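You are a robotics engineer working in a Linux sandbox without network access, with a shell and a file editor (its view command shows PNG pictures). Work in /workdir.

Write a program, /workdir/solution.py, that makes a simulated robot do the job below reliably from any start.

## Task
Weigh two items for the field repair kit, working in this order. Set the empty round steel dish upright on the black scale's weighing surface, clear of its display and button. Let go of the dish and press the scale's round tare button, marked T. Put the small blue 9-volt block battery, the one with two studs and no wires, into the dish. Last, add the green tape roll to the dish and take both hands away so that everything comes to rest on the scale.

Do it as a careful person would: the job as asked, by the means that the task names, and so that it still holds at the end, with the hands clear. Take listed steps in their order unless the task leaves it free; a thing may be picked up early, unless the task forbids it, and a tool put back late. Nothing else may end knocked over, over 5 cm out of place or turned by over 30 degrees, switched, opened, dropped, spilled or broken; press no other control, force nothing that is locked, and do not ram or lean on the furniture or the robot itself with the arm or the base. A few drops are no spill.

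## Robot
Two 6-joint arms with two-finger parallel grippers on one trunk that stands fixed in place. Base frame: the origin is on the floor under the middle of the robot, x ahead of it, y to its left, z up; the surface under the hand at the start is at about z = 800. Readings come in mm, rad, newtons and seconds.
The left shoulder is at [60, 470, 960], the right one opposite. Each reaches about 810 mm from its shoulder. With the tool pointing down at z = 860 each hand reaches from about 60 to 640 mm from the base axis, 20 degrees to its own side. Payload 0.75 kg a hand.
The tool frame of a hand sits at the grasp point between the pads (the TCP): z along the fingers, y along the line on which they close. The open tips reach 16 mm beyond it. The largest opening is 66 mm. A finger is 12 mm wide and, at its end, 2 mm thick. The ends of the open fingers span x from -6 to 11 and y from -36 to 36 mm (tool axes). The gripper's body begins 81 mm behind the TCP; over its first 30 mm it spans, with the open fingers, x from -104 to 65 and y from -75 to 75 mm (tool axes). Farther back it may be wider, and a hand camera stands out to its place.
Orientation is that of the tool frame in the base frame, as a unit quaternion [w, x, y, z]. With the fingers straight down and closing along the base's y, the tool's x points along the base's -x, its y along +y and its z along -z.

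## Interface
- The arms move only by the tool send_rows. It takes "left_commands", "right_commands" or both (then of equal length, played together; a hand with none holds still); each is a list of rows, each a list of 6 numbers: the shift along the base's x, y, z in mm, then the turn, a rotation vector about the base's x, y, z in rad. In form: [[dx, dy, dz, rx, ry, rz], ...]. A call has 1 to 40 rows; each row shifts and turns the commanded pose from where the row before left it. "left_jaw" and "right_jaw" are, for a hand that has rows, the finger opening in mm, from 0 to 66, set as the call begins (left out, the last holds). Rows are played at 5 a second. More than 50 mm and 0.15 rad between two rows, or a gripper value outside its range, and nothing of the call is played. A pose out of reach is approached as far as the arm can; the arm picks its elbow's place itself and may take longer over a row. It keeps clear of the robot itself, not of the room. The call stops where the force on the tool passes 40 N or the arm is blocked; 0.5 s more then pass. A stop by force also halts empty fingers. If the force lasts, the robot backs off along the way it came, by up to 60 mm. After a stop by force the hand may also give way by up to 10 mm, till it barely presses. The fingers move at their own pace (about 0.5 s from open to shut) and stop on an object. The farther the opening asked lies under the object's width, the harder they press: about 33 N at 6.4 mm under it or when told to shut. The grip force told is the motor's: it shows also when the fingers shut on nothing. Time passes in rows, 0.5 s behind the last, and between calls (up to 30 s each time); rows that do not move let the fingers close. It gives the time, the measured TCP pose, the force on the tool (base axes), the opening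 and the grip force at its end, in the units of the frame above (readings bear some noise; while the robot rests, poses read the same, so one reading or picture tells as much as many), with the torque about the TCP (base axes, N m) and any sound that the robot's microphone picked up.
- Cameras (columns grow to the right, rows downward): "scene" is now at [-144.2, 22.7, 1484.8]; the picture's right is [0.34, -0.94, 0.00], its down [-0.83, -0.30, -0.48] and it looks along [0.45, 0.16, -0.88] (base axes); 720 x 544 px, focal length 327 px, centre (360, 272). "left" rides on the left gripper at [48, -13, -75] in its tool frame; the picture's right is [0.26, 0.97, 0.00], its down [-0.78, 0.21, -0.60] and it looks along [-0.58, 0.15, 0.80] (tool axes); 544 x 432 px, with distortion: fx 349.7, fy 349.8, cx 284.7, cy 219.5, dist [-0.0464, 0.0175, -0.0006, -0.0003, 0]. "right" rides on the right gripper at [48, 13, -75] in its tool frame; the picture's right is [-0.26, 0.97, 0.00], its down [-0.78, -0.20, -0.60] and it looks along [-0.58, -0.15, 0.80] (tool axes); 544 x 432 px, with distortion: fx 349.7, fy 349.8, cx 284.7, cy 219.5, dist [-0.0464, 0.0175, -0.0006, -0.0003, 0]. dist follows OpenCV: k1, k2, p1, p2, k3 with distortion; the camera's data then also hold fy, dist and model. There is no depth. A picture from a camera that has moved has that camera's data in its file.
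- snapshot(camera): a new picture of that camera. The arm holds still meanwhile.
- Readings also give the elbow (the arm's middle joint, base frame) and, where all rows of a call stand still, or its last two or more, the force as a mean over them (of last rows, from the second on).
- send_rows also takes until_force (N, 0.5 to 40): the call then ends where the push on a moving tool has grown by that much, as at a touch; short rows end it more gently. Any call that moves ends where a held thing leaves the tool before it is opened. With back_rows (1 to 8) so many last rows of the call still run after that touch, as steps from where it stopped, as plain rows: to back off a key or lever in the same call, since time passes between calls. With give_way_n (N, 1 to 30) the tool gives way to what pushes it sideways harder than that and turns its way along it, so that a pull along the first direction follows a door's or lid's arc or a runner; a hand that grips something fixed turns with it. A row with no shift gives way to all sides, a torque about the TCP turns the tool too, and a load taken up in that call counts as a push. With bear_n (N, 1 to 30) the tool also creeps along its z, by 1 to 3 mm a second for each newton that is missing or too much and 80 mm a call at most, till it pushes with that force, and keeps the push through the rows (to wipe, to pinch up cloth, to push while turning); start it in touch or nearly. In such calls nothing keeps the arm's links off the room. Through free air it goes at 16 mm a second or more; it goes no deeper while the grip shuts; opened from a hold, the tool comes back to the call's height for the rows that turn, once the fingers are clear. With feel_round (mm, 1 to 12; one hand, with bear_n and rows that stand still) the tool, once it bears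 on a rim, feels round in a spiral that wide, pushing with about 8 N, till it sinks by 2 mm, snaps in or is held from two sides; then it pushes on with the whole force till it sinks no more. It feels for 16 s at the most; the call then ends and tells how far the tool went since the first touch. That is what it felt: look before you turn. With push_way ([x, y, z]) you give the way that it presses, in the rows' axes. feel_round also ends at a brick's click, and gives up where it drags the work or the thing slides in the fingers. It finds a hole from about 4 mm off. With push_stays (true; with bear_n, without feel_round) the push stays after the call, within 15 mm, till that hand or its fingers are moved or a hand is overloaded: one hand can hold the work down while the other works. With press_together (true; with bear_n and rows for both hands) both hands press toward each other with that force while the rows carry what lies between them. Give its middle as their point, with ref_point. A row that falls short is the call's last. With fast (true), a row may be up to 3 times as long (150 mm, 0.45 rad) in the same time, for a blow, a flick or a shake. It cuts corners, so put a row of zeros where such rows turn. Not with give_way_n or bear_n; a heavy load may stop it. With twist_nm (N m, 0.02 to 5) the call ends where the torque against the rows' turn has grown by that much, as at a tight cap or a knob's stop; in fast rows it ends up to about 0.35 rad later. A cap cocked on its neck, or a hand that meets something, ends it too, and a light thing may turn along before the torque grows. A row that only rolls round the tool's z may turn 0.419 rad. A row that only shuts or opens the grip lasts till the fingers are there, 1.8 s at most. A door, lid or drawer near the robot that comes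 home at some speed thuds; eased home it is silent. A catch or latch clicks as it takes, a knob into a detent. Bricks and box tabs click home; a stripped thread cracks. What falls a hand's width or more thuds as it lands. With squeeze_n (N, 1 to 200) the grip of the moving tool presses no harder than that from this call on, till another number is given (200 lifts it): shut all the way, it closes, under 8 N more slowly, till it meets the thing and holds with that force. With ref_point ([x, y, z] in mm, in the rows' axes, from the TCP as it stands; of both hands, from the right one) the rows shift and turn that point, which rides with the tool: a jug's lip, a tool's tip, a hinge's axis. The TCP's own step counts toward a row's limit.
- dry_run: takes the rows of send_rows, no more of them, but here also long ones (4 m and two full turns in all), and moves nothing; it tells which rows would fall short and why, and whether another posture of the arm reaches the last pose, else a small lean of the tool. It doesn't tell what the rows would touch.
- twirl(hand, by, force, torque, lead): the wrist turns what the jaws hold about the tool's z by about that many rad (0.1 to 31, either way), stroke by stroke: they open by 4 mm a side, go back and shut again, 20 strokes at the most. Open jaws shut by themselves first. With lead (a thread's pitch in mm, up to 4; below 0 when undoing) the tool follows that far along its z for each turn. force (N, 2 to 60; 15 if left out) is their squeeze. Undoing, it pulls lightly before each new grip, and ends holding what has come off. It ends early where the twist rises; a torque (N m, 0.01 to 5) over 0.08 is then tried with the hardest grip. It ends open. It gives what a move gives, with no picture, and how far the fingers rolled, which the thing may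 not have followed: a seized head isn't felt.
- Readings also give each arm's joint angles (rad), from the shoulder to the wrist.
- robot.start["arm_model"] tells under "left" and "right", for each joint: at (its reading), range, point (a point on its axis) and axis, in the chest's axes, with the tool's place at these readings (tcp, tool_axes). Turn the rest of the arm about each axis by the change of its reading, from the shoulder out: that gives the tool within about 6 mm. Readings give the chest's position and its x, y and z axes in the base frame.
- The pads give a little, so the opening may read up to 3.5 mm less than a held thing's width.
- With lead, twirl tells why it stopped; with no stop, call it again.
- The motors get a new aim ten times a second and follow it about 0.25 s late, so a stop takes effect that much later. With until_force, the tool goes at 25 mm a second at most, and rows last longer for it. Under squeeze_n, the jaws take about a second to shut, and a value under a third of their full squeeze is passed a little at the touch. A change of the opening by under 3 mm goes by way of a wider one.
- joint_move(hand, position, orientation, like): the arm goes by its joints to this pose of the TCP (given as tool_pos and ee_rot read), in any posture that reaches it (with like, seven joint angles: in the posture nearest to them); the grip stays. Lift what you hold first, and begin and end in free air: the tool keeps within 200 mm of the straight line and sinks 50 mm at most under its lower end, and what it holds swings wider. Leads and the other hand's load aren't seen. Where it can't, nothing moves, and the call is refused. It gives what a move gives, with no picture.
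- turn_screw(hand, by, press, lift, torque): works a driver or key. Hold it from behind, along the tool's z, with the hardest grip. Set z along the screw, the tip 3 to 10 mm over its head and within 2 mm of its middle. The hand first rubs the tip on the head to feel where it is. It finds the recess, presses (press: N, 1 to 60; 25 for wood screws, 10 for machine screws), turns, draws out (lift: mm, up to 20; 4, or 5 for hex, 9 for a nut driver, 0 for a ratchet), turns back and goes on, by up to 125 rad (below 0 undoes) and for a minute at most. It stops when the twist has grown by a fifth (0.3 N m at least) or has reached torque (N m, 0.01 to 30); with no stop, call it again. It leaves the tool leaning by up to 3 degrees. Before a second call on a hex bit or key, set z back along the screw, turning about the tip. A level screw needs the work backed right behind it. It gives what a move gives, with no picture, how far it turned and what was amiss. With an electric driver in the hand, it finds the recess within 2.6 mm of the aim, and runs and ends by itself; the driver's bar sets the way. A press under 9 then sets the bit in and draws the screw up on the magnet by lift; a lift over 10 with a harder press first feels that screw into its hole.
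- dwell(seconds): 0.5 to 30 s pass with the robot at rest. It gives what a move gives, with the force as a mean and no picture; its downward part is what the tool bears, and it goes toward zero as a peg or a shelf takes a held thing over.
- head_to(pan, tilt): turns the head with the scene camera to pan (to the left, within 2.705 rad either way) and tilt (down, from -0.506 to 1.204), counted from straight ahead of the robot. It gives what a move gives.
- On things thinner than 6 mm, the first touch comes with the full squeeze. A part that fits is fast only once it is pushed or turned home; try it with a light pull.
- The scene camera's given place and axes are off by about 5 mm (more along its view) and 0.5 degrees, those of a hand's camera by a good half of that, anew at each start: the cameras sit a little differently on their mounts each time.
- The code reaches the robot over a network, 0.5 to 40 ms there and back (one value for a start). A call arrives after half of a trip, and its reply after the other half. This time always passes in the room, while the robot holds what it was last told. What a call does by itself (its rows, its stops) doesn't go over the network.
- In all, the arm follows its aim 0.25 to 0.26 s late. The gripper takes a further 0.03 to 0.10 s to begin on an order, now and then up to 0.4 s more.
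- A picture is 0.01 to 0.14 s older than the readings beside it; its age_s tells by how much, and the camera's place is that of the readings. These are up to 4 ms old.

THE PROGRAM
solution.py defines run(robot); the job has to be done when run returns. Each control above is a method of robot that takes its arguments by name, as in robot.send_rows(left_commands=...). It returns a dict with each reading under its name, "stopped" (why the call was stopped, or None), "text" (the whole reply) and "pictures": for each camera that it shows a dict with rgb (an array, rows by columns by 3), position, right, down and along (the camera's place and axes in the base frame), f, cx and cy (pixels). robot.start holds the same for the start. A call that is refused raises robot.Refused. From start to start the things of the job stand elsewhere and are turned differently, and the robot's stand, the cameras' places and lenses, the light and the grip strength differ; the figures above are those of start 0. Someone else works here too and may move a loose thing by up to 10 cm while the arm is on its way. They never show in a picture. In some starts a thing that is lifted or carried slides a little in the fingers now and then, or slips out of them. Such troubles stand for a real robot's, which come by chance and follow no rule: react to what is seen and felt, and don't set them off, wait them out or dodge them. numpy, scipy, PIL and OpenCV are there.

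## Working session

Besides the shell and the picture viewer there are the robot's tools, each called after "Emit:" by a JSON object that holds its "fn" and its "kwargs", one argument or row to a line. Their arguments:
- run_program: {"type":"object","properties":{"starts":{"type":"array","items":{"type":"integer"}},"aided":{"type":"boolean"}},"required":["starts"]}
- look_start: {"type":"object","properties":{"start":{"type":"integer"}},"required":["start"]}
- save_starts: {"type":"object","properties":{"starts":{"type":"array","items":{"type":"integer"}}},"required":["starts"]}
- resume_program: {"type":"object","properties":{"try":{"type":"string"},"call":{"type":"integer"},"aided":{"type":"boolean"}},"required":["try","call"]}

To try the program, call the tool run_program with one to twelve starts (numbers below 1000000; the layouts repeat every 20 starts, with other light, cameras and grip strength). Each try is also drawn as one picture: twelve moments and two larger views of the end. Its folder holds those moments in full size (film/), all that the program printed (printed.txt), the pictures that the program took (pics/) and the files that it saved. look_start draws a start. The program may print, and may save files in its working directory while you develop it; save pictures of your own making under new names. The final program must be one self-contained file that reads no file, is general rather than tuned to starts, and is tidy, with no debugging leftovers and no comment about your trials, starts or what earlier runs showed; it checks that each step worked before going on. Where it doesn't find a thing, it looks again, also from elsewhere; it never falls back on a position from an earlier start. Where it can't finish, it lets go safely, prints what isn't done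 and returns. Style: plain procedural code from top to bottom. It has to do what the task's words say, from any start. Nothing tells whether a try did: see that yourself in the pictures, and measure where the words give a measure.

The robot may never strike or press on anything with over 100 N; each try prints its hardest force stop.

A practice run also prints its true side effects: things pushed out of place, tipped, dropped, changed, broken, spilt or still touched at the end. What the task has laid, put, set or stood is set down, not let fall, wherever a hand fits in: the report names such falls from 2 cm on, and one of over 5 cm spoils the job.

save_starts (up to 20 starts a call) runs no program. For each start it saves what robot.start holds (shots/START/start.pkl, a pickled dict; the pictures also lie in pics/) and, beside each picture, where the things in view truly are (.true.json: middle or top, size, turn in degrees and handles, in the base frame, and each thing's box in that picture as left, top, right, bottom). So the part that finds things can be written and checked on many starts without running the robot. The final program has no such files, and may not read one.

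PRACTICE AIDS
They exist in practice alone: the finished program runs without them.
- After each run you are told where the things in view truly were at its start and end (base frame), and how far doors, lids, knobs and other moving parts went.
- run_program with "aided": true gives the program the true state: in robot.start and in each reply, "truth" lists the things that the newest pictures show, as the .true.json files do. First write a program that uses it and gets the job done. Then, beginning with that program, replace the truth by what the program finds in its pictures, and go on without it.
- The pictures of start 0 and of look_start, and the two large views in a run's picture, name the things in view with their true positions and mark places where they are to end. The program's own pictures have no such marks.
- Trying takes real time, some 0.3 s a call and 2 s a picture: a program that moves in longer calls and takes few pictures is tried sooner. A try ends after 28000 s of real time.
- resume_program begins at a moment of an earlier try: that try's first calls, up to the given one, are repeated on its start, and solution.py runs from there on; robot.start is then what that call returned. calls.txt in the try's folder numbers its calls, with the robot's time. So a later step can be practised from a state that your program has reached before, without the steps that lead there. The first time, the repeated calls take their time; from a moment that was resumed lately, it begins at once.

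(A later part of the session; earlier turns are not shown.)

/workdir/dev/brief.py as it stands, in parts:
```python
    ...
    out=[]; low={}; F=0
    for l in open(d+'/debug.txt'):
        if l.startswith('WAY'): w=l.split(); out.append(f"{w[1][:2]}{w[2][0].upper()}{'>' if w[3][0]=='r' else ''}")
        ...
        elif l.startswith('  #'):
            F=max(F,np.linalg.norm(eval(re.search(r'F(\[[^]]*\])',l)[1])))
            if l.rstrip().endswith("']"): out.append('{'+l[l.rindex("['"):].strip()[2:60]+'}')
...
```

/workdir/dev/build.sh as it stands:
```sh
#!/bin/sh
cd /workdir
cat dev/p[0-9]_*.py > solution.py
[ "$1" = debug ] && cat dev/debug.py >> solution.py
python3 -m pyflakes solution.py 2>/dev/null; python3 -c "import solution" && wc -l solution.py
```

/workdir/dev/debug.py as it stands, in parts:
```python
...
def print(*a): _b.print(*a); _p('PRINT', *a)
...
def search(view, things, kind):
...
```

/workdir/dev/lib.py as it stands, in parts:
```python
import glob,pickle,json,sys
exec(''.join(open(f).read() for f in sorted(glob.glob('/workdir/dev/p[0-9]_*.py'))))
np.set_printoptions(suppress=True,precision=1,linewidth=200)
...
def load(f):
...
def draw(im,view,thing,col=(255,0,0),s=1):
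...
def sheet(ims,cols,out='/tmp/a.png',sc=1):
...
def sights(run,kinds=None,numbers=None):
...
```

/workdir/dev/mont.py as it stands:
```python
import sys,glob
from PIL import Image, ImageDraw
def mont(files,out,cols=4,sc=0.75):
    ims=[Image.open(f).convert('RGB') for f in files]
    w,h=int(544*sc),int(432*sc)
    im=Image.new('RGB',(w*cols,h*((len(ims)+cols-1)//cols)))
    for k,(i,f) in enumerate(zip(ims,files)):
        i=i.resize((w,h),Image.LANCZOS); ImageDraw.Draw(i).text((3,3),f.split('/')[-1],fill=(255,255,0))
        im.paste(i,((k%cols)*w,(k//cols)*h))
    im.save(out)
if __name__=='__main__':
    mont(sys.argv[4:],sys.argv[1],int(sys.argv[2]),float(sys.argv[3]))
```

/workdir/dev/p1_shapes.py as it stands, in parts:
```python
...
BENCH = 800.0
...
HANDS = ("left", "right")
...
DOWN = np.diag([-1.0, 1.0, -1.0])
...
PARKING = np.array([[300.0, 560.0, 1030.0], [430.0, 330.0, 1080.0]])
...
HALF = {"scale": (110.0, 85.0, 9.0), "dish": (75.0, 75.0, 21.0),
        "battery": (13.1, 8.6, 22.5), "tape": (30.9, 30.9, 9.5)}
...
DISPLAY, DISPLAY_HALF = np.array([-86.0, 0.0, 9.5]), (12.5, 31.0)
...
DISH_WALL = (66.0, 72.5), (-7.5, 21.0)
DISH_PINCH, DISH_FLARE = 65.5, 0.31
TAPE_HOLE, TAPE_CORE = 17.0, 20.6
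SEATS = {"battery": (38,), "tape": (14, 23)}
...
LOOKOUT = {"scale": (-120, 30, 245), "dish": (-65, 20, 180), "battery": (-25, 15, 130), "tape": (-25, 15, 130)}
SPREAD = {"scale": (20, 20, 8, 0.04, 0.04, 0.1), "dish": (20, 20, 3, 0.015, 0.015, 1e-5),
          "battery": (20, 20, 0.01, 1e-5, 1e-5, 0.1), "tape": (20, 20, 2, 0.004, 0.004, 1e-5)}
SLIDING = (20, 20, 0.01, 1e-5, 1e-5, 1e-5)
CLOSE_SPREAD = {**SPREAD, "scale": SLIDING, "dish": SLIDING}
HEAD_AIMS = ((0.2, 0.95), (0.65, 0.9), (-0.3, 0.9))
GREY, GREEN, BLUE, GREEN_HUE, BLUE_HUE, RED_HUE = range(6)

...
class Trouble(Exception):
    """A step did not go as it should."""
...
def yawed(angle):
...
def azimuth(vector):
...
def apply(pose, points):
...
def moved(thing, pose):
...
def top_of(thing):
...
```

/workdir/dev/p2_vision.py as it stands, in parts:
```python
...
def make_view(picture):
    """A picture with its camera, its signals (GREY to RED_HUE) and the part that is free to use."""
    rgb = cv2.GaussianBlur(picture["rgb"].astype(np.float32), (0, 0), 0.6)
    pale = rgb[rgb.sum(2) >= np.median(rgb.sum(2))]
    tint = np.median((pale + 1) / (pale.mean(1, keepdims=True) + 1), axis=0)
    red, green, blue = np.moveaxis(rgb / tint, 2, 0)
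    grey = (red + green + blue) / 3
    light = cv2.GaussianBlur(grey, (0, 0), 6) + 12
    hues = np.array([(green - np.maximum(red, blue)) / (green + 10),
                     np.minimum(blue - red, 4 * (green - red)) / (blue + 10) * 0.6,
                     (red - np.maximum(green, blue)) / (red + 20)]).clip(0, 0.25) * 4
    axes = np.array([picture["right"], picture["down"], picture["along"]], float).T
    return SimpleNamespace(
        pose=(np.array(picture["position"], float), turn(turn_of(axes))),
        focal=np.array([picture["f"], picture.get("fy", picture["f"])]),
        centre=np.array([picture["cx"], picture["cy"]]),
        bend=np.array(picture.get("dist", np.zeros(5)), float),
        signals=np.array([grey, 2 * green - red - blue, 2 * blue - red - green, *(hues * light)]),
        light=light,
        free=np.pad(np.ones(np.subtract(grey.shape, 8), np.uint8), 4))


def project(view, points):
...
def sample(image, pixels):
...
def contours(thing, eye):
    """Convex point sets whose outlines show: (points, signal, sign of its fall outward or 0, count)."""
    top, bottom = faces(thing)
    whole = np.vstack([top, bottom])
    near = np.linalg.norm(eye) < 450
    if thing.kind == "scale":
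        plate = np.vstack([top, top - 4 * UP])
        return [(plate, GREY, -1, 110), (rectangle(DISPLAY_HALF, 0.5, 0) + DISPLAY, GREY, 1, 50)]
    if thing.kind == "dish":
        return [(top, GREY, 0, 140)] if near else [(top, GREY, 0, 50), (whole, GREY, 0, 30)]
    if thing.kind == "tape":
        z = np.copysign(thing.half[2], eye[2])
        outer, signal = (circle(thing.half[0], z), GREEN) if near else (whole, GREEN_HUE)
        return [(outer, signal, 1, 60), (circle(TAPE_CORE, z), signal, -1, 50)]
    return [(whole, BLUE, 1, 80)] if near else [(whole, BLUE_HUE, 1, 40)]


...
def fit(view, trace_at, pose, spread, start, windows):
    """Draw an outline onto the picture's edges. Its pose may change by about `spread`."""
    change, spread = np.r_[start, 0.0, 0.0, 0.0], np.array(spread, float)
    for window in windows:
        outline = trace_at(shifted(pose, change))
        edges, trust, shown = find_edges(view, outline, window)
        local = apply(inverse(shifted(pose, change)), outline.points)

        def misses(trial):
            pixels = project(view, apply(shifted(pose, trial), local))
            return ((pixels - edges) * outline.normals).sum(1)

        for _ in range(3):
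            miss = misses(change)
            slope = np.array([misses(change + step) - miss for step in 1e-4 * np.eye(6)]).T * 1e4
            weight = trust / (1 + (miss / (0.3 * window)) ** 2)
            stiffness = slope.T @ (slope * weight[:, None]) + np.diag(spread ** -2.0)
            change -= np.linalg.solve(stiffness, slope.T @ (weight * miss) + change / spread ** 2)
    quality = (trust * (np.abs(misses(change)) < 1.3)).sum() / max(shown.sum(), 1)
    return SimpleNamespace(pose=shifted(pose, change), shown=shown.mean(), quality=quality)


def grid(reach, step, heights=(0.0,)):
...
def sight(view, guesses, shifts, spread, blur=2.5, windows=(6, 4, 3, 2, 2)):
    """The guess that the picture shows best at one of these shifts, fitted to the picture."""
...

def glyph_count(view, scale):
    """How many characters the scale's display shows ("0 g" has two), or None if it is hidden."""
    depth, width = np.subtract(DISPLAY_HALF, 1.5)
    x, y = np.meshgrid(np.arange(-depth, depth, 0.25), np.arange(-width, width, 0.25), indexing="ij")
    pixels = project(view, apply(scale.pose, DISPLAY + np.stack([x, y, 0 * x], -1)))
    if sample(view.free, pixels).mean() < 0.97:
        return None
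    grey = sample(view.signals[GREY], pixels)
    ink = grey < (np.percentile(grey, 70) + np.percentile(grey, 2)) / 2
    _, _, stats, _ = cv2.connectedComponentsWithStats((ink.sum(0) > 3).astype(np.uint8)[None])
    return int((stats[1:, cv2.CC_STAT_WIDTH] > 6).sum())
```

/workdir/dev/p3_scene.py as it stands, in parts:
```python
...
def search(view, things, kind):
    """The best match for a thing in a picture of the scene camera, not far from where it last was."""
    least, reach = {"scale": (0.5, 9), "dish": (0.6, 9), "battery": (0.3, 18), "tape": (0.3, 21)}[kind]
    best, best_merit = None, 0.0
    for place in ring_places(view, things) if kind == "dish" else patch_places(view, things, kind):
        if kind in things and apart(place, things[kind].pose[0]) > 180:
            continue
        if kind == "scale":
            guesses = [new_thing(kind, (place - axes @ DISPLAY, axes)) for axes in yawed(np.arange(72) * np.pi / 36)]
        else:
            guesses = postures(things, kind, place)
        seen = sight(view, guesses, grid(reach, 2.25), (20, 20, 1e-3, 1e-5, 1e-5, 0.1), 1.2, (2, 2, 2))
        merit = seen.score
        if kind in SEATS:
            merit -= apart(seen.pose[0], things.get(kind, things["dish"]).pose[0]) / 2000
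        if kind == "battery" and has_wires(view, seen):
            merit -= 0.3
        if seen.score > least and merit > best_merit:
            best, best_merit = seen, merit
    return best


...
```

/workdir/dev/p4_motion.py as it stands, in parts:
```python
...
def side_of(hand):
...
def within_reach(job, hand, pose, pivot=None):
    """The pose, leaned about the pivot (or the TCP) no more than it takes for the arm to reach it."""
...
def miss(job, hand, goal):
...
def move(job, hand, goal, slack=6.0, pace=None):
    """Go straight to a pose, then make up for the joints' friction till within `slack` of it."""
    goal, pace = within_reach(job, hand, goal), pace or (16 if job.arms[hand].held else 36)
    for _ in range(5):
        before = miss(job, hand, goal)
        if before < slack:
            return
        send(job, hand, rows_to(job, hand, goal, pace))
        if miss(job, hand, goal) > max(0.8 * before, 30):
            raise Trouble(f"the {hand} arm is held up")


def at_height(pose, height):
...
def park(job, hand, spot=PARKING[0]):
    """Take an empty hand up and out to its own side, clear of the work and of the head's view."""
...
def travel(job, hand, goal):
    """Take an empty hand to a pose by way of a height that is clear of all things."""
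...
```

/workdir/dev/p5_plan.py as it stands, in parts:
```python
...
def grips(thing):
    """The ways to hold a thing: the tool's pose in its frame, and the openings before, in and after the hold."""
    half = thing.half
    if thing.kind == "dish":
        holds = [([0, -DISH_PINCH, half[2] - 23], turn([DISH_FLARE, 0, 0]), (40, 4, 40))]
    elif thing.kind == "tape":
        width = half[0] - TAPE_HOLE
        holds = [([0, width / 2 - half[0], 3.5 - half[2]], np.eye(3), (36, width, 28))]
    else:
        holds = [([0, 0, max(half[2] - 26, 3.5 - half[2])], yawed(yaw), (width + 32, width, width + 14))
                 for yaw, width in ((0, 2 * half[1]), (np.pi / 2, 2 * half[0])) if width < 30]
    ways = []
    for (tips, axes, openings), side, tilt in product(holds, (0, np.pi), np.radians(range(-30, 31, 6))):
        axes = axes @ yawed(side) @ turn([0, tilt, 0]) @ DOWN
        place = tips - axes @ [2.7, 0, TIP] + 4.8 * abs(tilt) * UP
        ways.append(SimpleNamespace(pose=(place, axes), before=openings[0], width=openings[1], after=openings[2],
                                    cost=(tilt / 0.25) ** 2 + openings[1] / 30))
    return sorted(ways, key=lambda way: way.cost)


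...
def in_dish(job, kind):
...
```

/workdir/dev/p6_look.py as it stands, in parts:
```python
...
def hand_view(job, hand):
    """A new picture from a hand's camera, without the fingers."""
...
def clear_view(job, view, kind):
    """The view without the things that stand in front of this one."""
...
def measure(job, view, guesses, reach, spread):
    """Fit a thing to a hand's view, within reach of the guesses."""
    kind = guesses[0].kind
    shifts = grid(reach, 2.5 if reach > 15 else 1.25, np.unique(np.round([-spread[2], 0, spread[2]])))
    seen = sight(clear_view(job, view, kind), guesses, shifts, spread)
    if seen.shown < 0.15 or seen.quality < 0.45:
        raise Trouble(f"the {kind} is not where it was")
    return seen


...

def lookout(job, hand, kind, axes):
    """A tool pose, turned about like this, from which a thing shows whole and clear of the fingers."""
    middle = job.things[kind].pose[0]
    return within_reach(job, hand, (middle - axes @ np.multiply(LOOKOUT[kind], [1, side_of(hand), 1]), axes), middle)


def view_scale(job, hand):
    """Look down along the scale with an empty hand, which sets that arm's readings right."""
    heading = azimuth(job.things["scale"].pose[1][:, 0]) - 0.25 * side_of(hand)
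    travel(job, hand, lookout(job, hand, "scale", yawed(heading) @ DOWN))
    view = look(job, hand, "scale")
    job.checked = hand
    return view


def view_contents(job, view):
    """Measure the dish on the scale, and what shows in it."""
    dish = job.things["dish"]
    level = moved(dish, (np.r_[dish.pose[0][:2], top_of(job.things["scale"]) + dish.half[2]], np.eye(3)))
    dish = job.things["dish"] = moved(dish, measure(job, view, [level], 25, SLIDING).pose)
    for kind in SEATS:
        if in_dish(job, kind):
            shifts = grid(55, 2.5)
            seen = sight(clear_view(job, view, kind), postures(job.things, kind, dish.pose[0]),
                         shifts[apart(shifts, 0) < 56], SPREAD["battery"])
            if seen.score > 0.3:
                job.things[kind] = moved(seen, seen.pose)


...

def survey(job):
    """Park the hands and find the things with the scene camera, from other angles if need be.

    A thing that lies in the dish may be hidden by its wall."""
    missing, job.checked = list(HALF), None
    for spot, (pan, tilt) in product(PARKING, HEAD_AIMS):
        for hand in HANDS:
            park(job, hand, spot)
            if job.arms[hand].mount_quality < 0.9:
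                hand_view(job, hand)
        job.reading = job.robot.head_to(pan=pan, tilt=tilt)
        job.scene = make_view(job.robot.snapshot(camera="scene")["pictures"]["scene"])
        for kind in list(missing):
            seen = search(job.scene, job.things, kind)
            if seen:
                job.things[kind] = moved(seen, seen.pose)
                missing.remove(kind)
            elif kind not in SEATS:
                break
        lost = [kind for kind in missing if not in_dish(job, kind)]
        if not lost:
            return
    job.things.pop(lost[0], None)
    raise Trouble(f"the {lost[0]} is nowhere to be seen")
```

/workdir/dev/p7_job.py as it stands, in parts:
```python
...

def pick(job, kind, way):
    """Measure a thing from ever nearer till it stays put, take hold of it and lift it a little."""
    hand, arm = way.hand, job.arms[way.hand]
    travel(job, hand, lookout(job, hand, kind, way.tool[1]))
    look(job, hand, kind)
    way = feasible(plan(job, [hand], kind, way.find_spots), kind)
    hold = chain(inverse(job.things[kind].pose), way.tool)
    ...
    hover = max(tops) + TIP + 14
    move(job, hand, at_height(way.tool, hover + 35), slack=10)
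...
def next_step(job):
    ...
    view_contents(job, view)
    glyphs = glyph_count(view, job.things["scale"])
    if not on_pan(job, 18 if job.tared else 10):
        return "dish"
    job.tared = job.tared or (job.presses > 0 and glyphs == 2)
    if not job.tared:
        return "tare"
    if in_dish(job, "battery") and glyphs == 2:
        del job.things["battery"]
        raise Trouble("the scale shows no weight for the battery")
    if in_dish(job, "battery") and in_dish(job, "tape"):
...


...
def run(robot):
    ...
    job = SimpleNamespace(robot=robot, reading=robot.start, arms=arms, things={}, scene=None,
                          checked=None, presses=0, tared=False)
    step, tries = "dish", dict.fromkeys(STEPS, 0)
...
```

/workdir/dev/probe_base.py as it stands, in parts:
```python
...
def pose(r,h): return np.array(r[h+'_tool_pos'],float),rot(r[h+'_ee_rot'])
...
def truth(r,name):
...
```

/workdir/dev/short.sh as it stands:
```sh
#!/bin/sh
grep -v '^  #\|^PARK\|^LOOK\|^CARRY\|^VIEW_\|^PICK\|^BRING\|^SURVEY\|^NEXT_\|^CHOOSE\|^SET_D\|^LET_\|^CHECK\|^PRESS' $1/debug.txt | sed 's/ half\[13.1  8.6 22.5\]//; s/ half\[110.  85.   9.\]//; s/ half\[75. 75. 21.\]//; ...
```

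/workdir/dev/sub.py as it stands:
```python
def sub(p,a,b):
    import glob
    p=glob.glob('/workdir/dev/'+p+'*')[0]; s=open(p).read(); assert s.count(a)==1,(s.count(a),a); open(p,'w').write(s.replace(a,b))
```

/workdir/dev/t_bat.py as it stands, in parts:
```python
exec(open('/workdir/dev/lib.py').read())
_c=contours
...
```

```bash
cd /workdir; python3 - <<'E'
exec(open('dev/sub.py').read())
sub('p1_','GREY, GREEN, BLUE, GREEN_HUE, BLUE_HUE, RED_HUE = range(6)','GREY, GREEN, GREEN_HUE, BLUE_HUE, RED_HUE = range(5)')
sub('p1_','DISH_PINCH, DISH_FLARE = 65.5, 0.31','DISH_PINCH, DISH_FLARE = np.array([0.0, -66.2, 0.0]), 0.31')
sub('p1_','''CLOSE_SPREAD = {**SPREAD, "scale": SLIDING, "dish": SLIDING}''','''CLOSE_SPREAD = {**SPREAD, "scale": (20, 20, 3, 0.01, 0.01, 0.015), "dish": SLIDING}''')
sub('p5_','([0, -DISH_PINCH, half[2] - 23], turn','(DISH_PINCH, turn')
sub('p2_','2 * green - red - blue, 2 * blue - red - green, *','2 * green - red - blue, *')
sub('p2_','return [(whole, BLUE, 1, 80)] if near else [(whole, BLUE_HUE, 1, 40)]','return [(whole, BLUE_HUE, 1, 80 if near else 40)]')
sub('p2_','(np.abs(misses(change)) < 1.3))','(np.abs(misses(change)) < 0.65 * windows[-1]))')
s=open('dev/p2_vision.py').read()
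a=s.index('def glyph_count')
s=s[:a]+'''def digit_count(view, scale):
    """How many digits the scale's display shows, told from the width of its text."""
    depth, width = np.subtract(DISPLAY_HALF, 2)
    x, y = np.meshgrid(np.arange(-depth, depth, 0.25), np.arange(-width, width, 0.25), indexing="ij")
    pixels = project(view, apply(scale.pose, DISPLAY + np.stack([x, y, 0 * x], -1)))
    grey = sample(view.signals[GREY], pixels) + 1
    ink = 1 - grey / cv2.morphologyEx(grey, cv2.MORPH_CLOSE, np.ones((29, 29), np.uint8))
    columns = y[0, (ink > 0.55 * np.percentile(ink, 98)).sum(0) > 8]
    if sample(view.free, pixels).mean() < 0.9 or len(columns) < 20:
        raise Trouble("the display cannot be read")
    return round((np.ptp(columns) - 18.5) / 11)


'''
open('dev/p2_vision.py','w').write(s)
sub('p3_','pose[0]) > 180:','pose[0]) > 250:')
sub('p4_','''        if miss(job, hand, goal) > max(0.8 * before, 30):''','''        if miss(job, hand, goal) > max(0.8 * before, 30) or job.reading[hand + "_force"][2] > 18:''')
sub('p6_','''    shifts = grid(reach, 2.5 if reach > 15 else 1.25, np.unique(np.round([-spread[2], 0, spread[2]])))
    seen = sight(clear_view(job, view, kind), guesses, shifts, spread)
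''','''    step, windows = (2.5, (6, 4, 3, 2, 2)) if reach > 15 else (1.25, (8, 6, 4, 3, 3))
    shifts = grid(reach, step, np.unique(np.round([-spread[2], 0, spread[2]])))
    seen = sight(clear_view(job, view, kind), guesses, shifts, spread, windows=windows)
''')
sub('p6_','''    level = moved(dish, (np.r_[dish.pose[0][:2], top_of(job.things["scale"]) + dish.half[2]], np.eye(3)))
    dish = job.things["dish"] = moved(dish, measure(job, view, [level], 25, SLIDING).pose)
''','''    height = top_of(job.things["scale"]) + dish.half[2]
    seen = measure(job, view, [moved(dish, at_height((dish.pose[0], np.eye(3)), height))], 25, SPREAD["dish"])
    dish = job.things["dish"] = moved(dish, at_height((seen.pose[0], np.eye(3)), height))
''')
sub('p6_','if seen.score > 0.3:','if seen.score > 0.38:')
sub('p6_','''def lookout(job, hand, kind, axes):
    """A tool pose, turned about like this, from which a thing shows whole and clear of the fingers."""
    middle = job.things[kind].pose[0]
    return within_reach(job, hand, (middle - axes @ np.multiply(LOOKOUT[kind], [1, side_of(hand), 1]), axes), middle)
''','''def go_look(job, hand, kind, middle, axes):
    """Take a hand, turned about like this, to where a thing at `middle` shows whole and clear of the fingers."""
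    place = middle - axes @ np.multiply(LOOKOUT[kind], [1, side_of(hand), 1])
    travel(job, hand, within_reach(job, hand, (place, axes), middle))
''')
sub('p6_','''    heading = azimuth(job.things["scale"].pose[1][:, 0]) - 0.25 * side_of(hand)
    travel(job, hand, lookout(job, hand, "scale", yawed(heading) @ DOWN))
''','''    middle, axes = job.things["scale"].pose
    go_look(job, hand, "scale", middle, yawed(azimuth(axes[:, 0]) - 0.25 * side_of(hand)) @ DOWN)
''')
s=open('dev/p6_look.py').read()
a=s.index('def survey')
s=s[:a]+'''def bench_views(job):
    """Pictures of the bench, one by one: from the head with the hands parked, then from the hands."""
    for spot, (pan, tilt) in product(PARKING, HEAD_AIMS):
        for hand in HANDS:
            park(job, hand, spot)
            if job.arms[hand].mount_quality < 0.9:
                hand_view(job, hand)
        job.reading = job.robot.head_to(pan=pan, tilt=tilt)
        job.scene = make_view(job.robot.snapshot(camera="scene")["pictures"]["scene"])
        yield job.scene
    for hand, x, y in product(HANDS, (360, 520), (50, 250)):
        go_look(job, hand, "scale", np.array([x, y * side_of(hand), BENCH]), DOWN)
        yield hand_view(job, hand)


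def survey(job):
    """Find all things. One that was put into the dish may be hidden there, unless the scale says no."""
    missing, job.checked = list(HALF), None
    for view in bench_views(job):
        for kind in list(missing):
            seen = search(view, job.things, kind)
            if seen:
                job.things[kind] = moved(seen, seen.pose)
                missing.remove(kind)
            elif kind not in SEATS:
                break
        lost = [kind for kind in missing if job.unloaded or not in_dish(job, kind)]
        if not lost:
            return
    raise Trouble(f"the {lost[0]} is nowhere to be seen")


'''
open('dev/p6_look.py','w').write(s)
sub('p7_','travel(job, hand, lookout(job, hand, kind, way.tool[1]))','go_look(job, hand, kind, job.things[kind].pose[0], way.tool[1])')
sub('p7_','''    glyphs = glyph_count(view, job.things["scale"])
''','''    job.unloaded = digit_count(view, job.things["scale"]) == 1
''')
sub('p7_','(job.presses > 0 and glyphs == 2)','(job.presses > 0 and job.unloaded)')
sub('p7_','''    if in_dish(job, "battery") and glyphs == 2:
        del job.things["battery"]
''','''    if in_dish(job, "battery") and job.unloaded:
''')
sub('p7_','''    pick(job, kind, way)
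    cost''','''    pick(job, kind, way)
    job.unloaded = False
    cost''')
sub('p7_','presses=0, tared=False)','presses=0, tared=False, unloaded=False)')
s=open('dev/debug.py').read().replace('glyph_count','digit_count'); open('dev/debug.py','w').write(s)
E
dev/build.sh debug; cat > /tmp/c.py <<'E'
exec(open('/workdir/dev/lib.py').read().replace("exec(''.join(open(f).read() for","exec(''.join(open(f).read().replace('return round((np.ptp(columns) - 18.5) / 11)','return np.ptp(columns)') for"))
import re
for run in sorted(glob.glob('runs/009*')+['runs/008_start3']):
    o=[]
    for S in sights(run,['scale']):
        if len(S.guesses)==3:
            try: o.append(S.args['cam'][0]+'%.0f'%digit_count(S.view,S.seen))
            except Trouble: o.append('X')
    F=[(eval(re.search(r'F(\[[^]]*\])',l)[1])[2],l.split()[0]) for l in open(run+'/debug.txt') if l.startswith('  #') and 'bear' not in l and 'until' not in l]
    print(run[-6:],*o,sorted(F)[-3:])
E
python3 /tmp/c.py
```

```text
1173 solution.py
start3 l29 r49 r29 l29 r41 l40 r41 r41 [(7.2, '#65'), (7.5, '#66'), (7.5, '#71')]
start2 r29 r49 r29 X r29 r41 l42 r41 r41 [(7.4, '#143'), (9.5, '#108'), (9.6, '#79')]
start4 r29 r49 r29 l29 r29 r41 l41 r41 r41 r41 r41 [(20.1, '#195'), (26.8, '#247'), (27.2, '#196')]
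start5 r29 r49 r49 r49 r29 l29 r29 r40 r40 l41 r40 r40 r40 r40 r40 r40 r40 [(18.3, '#160'), (27.0, '#161'), (29.8, '#162')]
start6 l29 r49 r29 l29 r40 r40 l40 r40 r40 r40 r40 r40 r40 r40 r40 [(7.5, '#74'), (7.6, '#99'), (9.6, '#23')]
start7 r29 r29 r49 r29 l29 r29 r41 l41 r41 r41 [(7.9, '#202'), (8.3, '#174'), (8.6, '#218')]
start8 l29 r29 r49 r29 l29 r29 r41 l42 r41 r41 [(8.2, '#210'), (8.4, '#100'), (9.3, '#169')]
```

```bash
cd /workdir; grep -B22 -A5 "#162 " runs/009_start5/debug.txt | grep -v 'LOOK\|arm shift' | sed 's/  */ /g' | cut -c1-185; dev/short.sh runs/009_start5 | head -12
```

```text
SEE 25 #146 right battery p[279.5 -10.4 822.5] d[0.5 0.1 0. ] r[-0. 0. -0.1] half[13.1 8.6 22.5] s0.69 q0.85 v1.00 true [285.0, -17.0, 824.0] tilt 0 err[-5.5 6.6 -1.5]
 #147 t220.4 r n1 d[-0.6 1.2 -2.4] got[-1.5 0.1 -1.5] p[286.7, -14.2, 867.1] F[-1.1, -2.8, 3.6] w49.2 g0.0 
 #148 t221.6 r n3 d[ 0.9 1.1 -29.9] got[ 0.4 1.4 -26.7] p[287.1, -12.8, 840.4] F[2.1, 1.6, 4.4] w49.2 g0.1 
 #149 t222.3 r n1 d[ 0.5 -0.3 -9.2] got[-1.1 -0.5 -9.9] p[286.0, -13.3, 830.5] F[1.5, 1.2, 4.9] w49.2 g0.1 
 #150 t223.9 r n4 d[0. 0. 0.] got[ 0.1 0. -1.3] p[286.1, -13.3, 829.2] F[3.0, 4.8, 6.9] w16.4 g32.7 {'right_jaw': 0.0} 
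 #151 t225.1 r n3 d[ 1.5 0.2 22. ] got[-1.6 -4.3 4.3] p[284.5, -17.6, 833.5] F[-2.6, -4.6, -5.5] w16.4 g33.2 
 #152 t226.2 r n3 d[ 3.1 4.5 17.7] got[3.7 2.6 9.9] p[288.2, -15.0, 843.4] F[1.3, 3.2, -8.0] w16.4 g33.1 
 #153 t227.2 r n2 d[-0.6 1.9 7.8] got[0.8 1.5 8. ] p[289.0, -13.5, 851.4] F[2.1, 3.3, -8.8] w16.4 g33.1 
CARRY right .
 #154 t228.6 r n4 d[ 0. 0. 60.] got[ 0. 4.2 58.7] p[289.0, -9.3, 910.1] F[1.8, 1.6, -8.4] w16.4 g33.3 
 #155 t231.4 r n11 d[ 74.8 -156.3 1.3] got[ 75.4 -151.8 13.4] p[364.4, -161.1, 923.5] F[12.7, 12.1, -1.0] w16.4 g33.0 
 #156 t232.2 r n1 d[ -0.6 -4.5 -12.1] got[ -1.7 -5.3 -11.9] p[362.7, -166.4, 911.6] F[10.1, 10.1, -3.0] w16.4 g33.3 
CHECK_HOLD right
CHECK_DISH right
SEE 26 #157 right dish p[ 390.6 -143.3 838.5] d[0.5 0.4 0. ] r[ 0. -0. -0.] half[75. 75. 21.] s0.67 q0.73 v0.42 true [397.0, -150.0, 839.0] tilt 0 err[-6.4 6.7 -0.5]
SET_DOWN right .
 #158 t234.2 r n6 d[ 1.1 0.8 -41.4] got[ 2.7 0.5 -25.7] p[365.4, -165.9, 885.9] F[1.5, 1.8, 4.7] w16.4 g32.8 
 #159 t235.2 r n2 d[ -1.6 0.3 -15.7] got[-0.1 -0.3 -9.5] p[365.3, -166.2, 876.4] F[-8.8, -10.0, 11.5] w16.4 g33.0 
 #160 t235.9 r n1 d[-1.5 0.6 -6.2] got[ 0.8 0.7 -0.3] p[366.1, -165.5, 876.1] F[-7.7, -10.6, 18.3] w16.4 g32.5 
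 #161 t236.7 r n1 d[-2.3 -0.1 -5.9] got[ 0.2 0.3 -0.1] p[366.3, -165.2, 876.0] F[-1.9, -5.8, 27.0] w16.4 g33.3 
 #162 t237.4 r n1 d[-2.5 -0.4 -5.8] got[ 0.2 0.8 -0.3] p[366.5, -164.4, 875.7] F[-3.7, -8.8, 29.8] w16.4 g32.8 
LET_GO right 859.6131476416974
 #163 t239.6 r n8 d[0. 0. 0.] got[-5.8 -1.1 0.3] p[360.7, -165.5, 876.0] F[-4.4, -6.3, 6.3] w16.4 g33.1 {'bear_n': 3, 'push_way': [0, 0, -1]} 
 #164 t241.1 r n4 d[0. 0. 0.] got[-3.1 0.8 -5.3] p[357.6, -164.7, 870.7] F[-1.2, -2.4, 3.9] w31.5 g0.2 {'right_jaw': 31.2} 
 #165 t242.1 r n2 d[ 0. 0. 38.9] got[-4.1 -3.3 20.3] p[353.5, -168.0, 891.0] F[1.0, 0.9, -8.0] w31.5 g0.2 
 #166 t242.8 r n1 d[ 4.1 3.3 18.6] got[ 4.8 3.5 17.7] p[358.3, -164.5, 908.7] F[0.1, -0.3, -8.7] w31.5 g0.0 
 scene sc[372 -143 808]s0.67 di[344 48 821]e[-7 4 0]s0.83 ba[352 348 822]e[-2 5 -2]s0.70 ta[429 257 809]e[-6 4 0]s0.77
STEP dish t 7.7
WAY dish right final_spots c0.2 lean18 [390. -143. 838.]
SEE 1 #8 right scale d[-0.6 2.2 -8.3] r[2.2 0.7 2.3] s0.77 q0.98 v0.97 err[-8.1 8.7 -8.8] -> [-3. 2.1 6.5] twist [-1.8 1.4 2.3]
SEE 2 #10 right dish d[-1.8 2.9 3.8] r[1.4 0.5 0.] s0.88 q0.98 v1.00 err[-8.8 7.1 3.8] -> [-3. 2.1 4.3] twist [-2.7 2.5 2.3]
SEE 3 #15 right dish d[3.4 -4.4 -0.] r[-0. -0. -0.] s0.61 q0.78 v0.39 err[-4.2 -1.2 -0.] -> [-3. 2.1 4.3] twist [-2.7 2.5 2.3]
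SEE 4 #19 right dish d[-0. -0.1 -0.] r[-0. -0. -0.] s0.64 q0.79 v0.41 err[-4.2 -1.3 -0.] -> [-3. 2.1 4.3] twist [-2.7 2.5 2.3]
SEE 5 #34 right dish d[-0.1 -8.1 0.] r[0. -0. -0.] s0.44 q0.78 v0.13 tilt 3 err[-3.8 -4.6 1.1]
 scene sc[373 -143 808]s0.65 di[386 -132 838]e[-7 5 -1]s0.75 ba[352 348 822]e[-2 5 -2]s0.66 ta[429 257 809]e[-6 4 0]s0.78
SEE 6 #49 right scale d[0.7 -6.3 -0.6] r[-1. -0.4 -0.1] s0.78 q0.99 v0.78 err[-6.5 0.6 -1.1] -> [-2. 4. 5.7] twist [-1.9 1.8 2.4]
SEE 7 #49 right dish d[0.7 1.3 0.] r[0. -0. -0.] s0.92 q0.95 v1.00 err[-5.9 6.5 -0.5]
GLYPHS 3
```

```bash
cd /workdir; python3 dev/mont.py /tmp/a.png 3 0.8 runs/009_start5/see026* $(ls runs/009_start4/see020*) runs/009_start5/see005*; python3 - <<'E'
import pickle,numpy as np
for run in ('009_start5',):
    log=pickle.load(open(f'/workdir/runs/{run}/log.pkl','rb')); last=None
    for c,n,a,r in log:
        if n=='send_rows': last=r
        if n=='snapshot' and a['camera']=='right' and last['right_grip_force']>10:
            print(c,last['right_tool_pos'],[(t['name'],t['centre'],t['tilt']) for t in r['truth'] if t['name'] in ('block battery','parts dish','insulating tape')])
E
```

```text
34 [334.1, -109.5, 877.8] [('parts dish', [395.0, -147.0, 868.0], 3), ('block battery', [354.0, 343.0, 824.0], 0), ('insulating tape', [435.0, 253.0, 809.0], 0)]
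66 [435.4, -208.5, 884.2] [('parts dish', [400.0, -148.0, 865.0], 1), ('block battery', [354.0, 343.0, 824.0], 0), ('insulating tape', [435.0, 253.0, 809.0], 0)]
157 [362.7, -166.4, 911.6] [('parts dish', [397.0, -150.0, 839.0], 0), ('block battery', [362.0, -170.0, 891.0], 4), ('insulating tape', [435.0, 253.0, 809.0], 0)]
```

View /tmp/a.png

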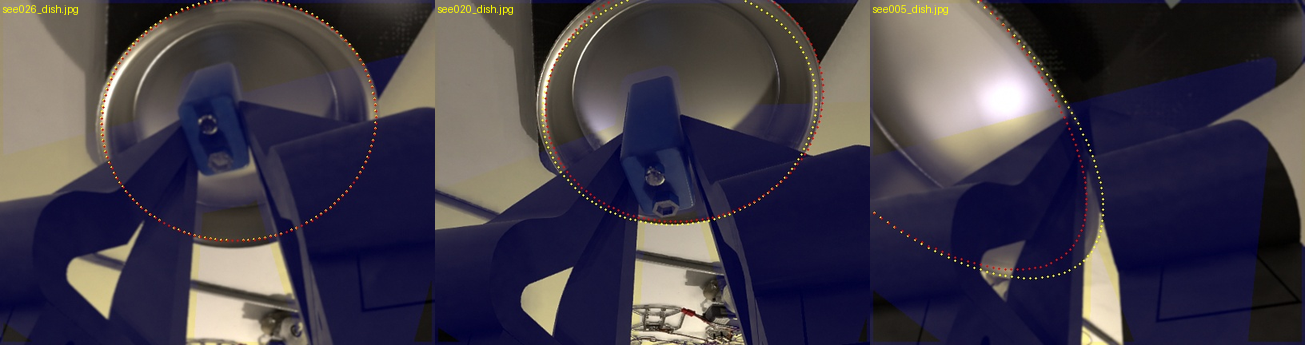

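```bash
cd /workdir; cat > /tmp/c.py <<'E'
exec(open('/workdir/dev/lib.py').read())
ims=[]
for run in sorted(glob.glob('runs/009*')+['runs/008_start3']):
    L=list(sights(run,['dish']))
    for i,S in enumerate(L):
        if S.args['k'].get('windows') and len(S.args['shifts'])==289:
            N=L[i+1]; ref=(N.seen.pose[0]-N.truth['centre'])[:2]
            o=f"{run[-1]}:{S.n} tilt{S.truth['tilt']} guess{(S.guesses[0].pose[0]-S.truth['centre'])-np.r_[ref,0]}"
            for sp,sh in (((6,6,.01,1e-5,1e-5,1e-5),grid(8,1)),((4,4,4,.03,.03,1e-5),grid(6,1.5,(-6,-3,0,3)))):
                s=sight(S.view,S.guesses,sh,sp,windows=(10,8,6,4,3,3)); o+=f" | {(s.pose[0]-S.truth['centre'])-np.r_[ref,0]} q{s.quality:.2f} v{s.shown:.2f}"
            print(o.replace('  ',' '))
            im=(255*(S.rgb/255)**.6).astype(np.uint8); draw(im,S.view,S.guesses[0],(255,255,0)); draw(im,S.view,s); ims.append(im)
sheet(ims,4,sc=.62)
E
python3 /tmp/c.py
```

```text
3:5 tilt2 guess[-3.4 -4.5 0.5] | [-4.1 -4.6 0.5] q0.86 v0.10 | [-3.1 -4.8 -0.8] q0.93 v0.10
2:5 tilt2 guess[-2.4 -7.8 -0.4] | [ 2.4 -1.7 -0.4] q0.90 v0.20 | [-0.1 -3.7 2.5] q0.91 v0.20
4:5 tilt3 guess[-3.7 -3.8 4.7] | [-6. -5.3 4.7] q0.79 v0.14 | [-5.8 -4.9 3.4] q0.86 v0.14
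5:5 tilt3 guess[ 2.3 -3.  1.1] | [ 2.2 -11.1  1.1] q0.89 v0.13 | [ 0.7 -4.4 1.9] q1.00 v0.14
5:10 tilt1 guess[-2.8 -2.1 1.3] | [1.1 0.8 1.3] q0.74 v0.14 | [-0.1 0.5 -0.9] q0.76 v0.14
6:5 tilt3 guess[0.2 1.2 3.4] | [ 1.5 -0.  3.4] q0.76 v0.19 | [1.5 2.2 7. ] q0.93 v0.19
7:9 tilt1 guess[ 0.8 2.8 -1.2] | [ 4.5 1. -1.2] q0.86 v0.15 | [1.3 0.3 2.2] q0.95 v0.14
8:11 tilt2 guess[3. 0.6 0.4] | [ 1.6 -1.2 0.4] q0.60 v0.14 | [ 0.9 -0.8 1.3] q0.80 v0.14
```

View /tmp/a.png

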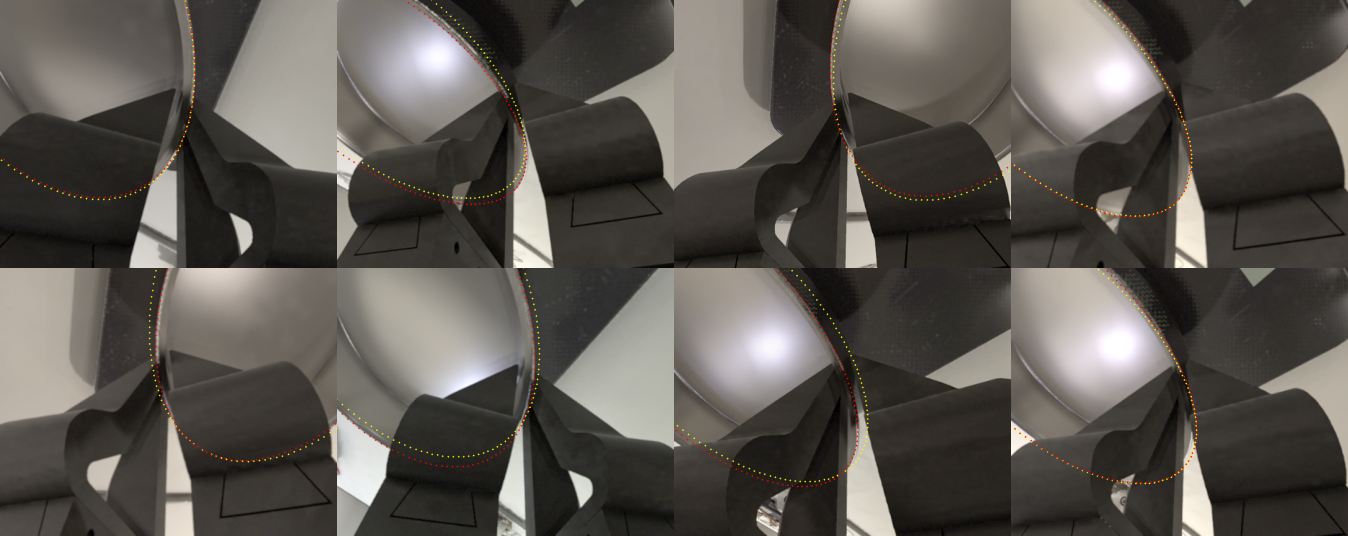

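```bash
cd /workdir; cat > dev/t_let.py <<'E'
import sys,glob,re
for d in sorted(sum([glob.glob(f'/workdir/runs/{a}*') for a in sys.argv[1:]],[])):
    o=''
    L=open(d+'/debug.txt').read().split('\n')
    for i,l in enumerate(L):
        if l.startswith('WAY'): k=l.split()[1][:2]
        if l.startswith('LET_GO'):
            o+=f' | {k}'
            for m in L[i+1:i+14]:
                if not m.startswith('  #'): continue
                dz=float(re.search(r'got\[([^]]*)\]',m)[1].split()[2]); F=eval(re.search(r'F(\[[^]]*\])',m)[1])[2]
                if 'bear' in m: o+=f' {-dz:.0f}/{F:.0f}N'
                else: o+=f' o{-dz:.0f}'; break
    print(d[-7:],o)
E
python3 dev/t_let.py 009
```

```text
_start2  | di 10/6N 0/5N o0 | ba 11/10N -0/7N o3 | ba 3/8N -0/9N o0 | ta 10/10N -0/9N o3 | ta 7/12N 0/9N o-0
_start4  | di 5/4N 1/6N o-0 | ba 11/11N -0/8N o2 | ba 7/10N -0/11N o-0 | ta 9/12N -0/9N o1 | ta 8/9N 0/7N o-0 | ta 0/8N o-0 | ta 11/15N -0/10N o-0
_start5  | di 9/5N 1/6N o2 | di 10/4N 0/5N o1 | ba 6/10N -0/9N o0 | ba -0/6N o5 | ta 8/12N -0/10N o-0
_start6  | di 8/6N 1/5N o0 | ba 7/9N -0/9N o-0 | ta 9/13N -0/9N o-0
_start7  | di 10/6N 0/8N o-0 | ba 11/8N 0/9N o1 | ba 6/8N -0/8N o3 | ta 10/12N -0/9N o2 | ta 7/14N -0/10N o0
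_start8  | di 8/5N 0/5N o0 | ba 5/8N -0/7N o0 | ba 10/11N -0/9N o3 | ta 7/8N -0/8N o2 | ta 9/12N -0/10N o1
```

```bash
cd /workdir; ls; ls dev runs; wc -l dev/p*.py solution.py; cat dev/build.sh; cat dev/sub.py
```

```text
dev
pics
runs
shots
solution.py
start0
dev:
ba.py
brief.py
build.sh
debug.py
kin.py
lib.py
mont.py
old
p1_shapes.py
p2_vision.py
p3_scene.py
p4_motion.py
p5_plan.py
p6_look.py
p7_job.py
probe_base.py
short.sh
sub.py
t_bat.py
t_fing.py
t_let.py
t_plan.py
t_scene.py

runs:
002_start0
003_start0
004_start1
005_start1
006_start1
007_start0
007_start19
007_start2
007_start3
008_start2
008_start3
009_start2
009_start4
009_start5
009_start6
009_start7
009_start8
   145 dev/p1_shapes.py
   214 dev/p2_vision.py
   109 dev/p3_scene.py
   139 dev/p4_motion.py
   158 dev/p5_plan.py
   156 dev/p6_look.py
   174 dev/p7_job.py
    30 dev/probe_base.py
  1173 solution.py
  2298 total
#!/bin/sh
cd /workdir
cat dev/p[0-9]_*.py > solution.py
[ "$1" = debug ] && cat dev/debug.py >> solution.py
python3 -m pyflakes solution.py 2>/dev/null; python3 -c "import solution" && wc -l solution.py
def sub(p,a,b):
    import glob
    p=glob.glob('/workdir/dev/'+p+'*')[0]; s=open(p).read(); assert s.count(a)==1,(s.count(a),a); open(p,'w').write(s.replace(a,b))
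```

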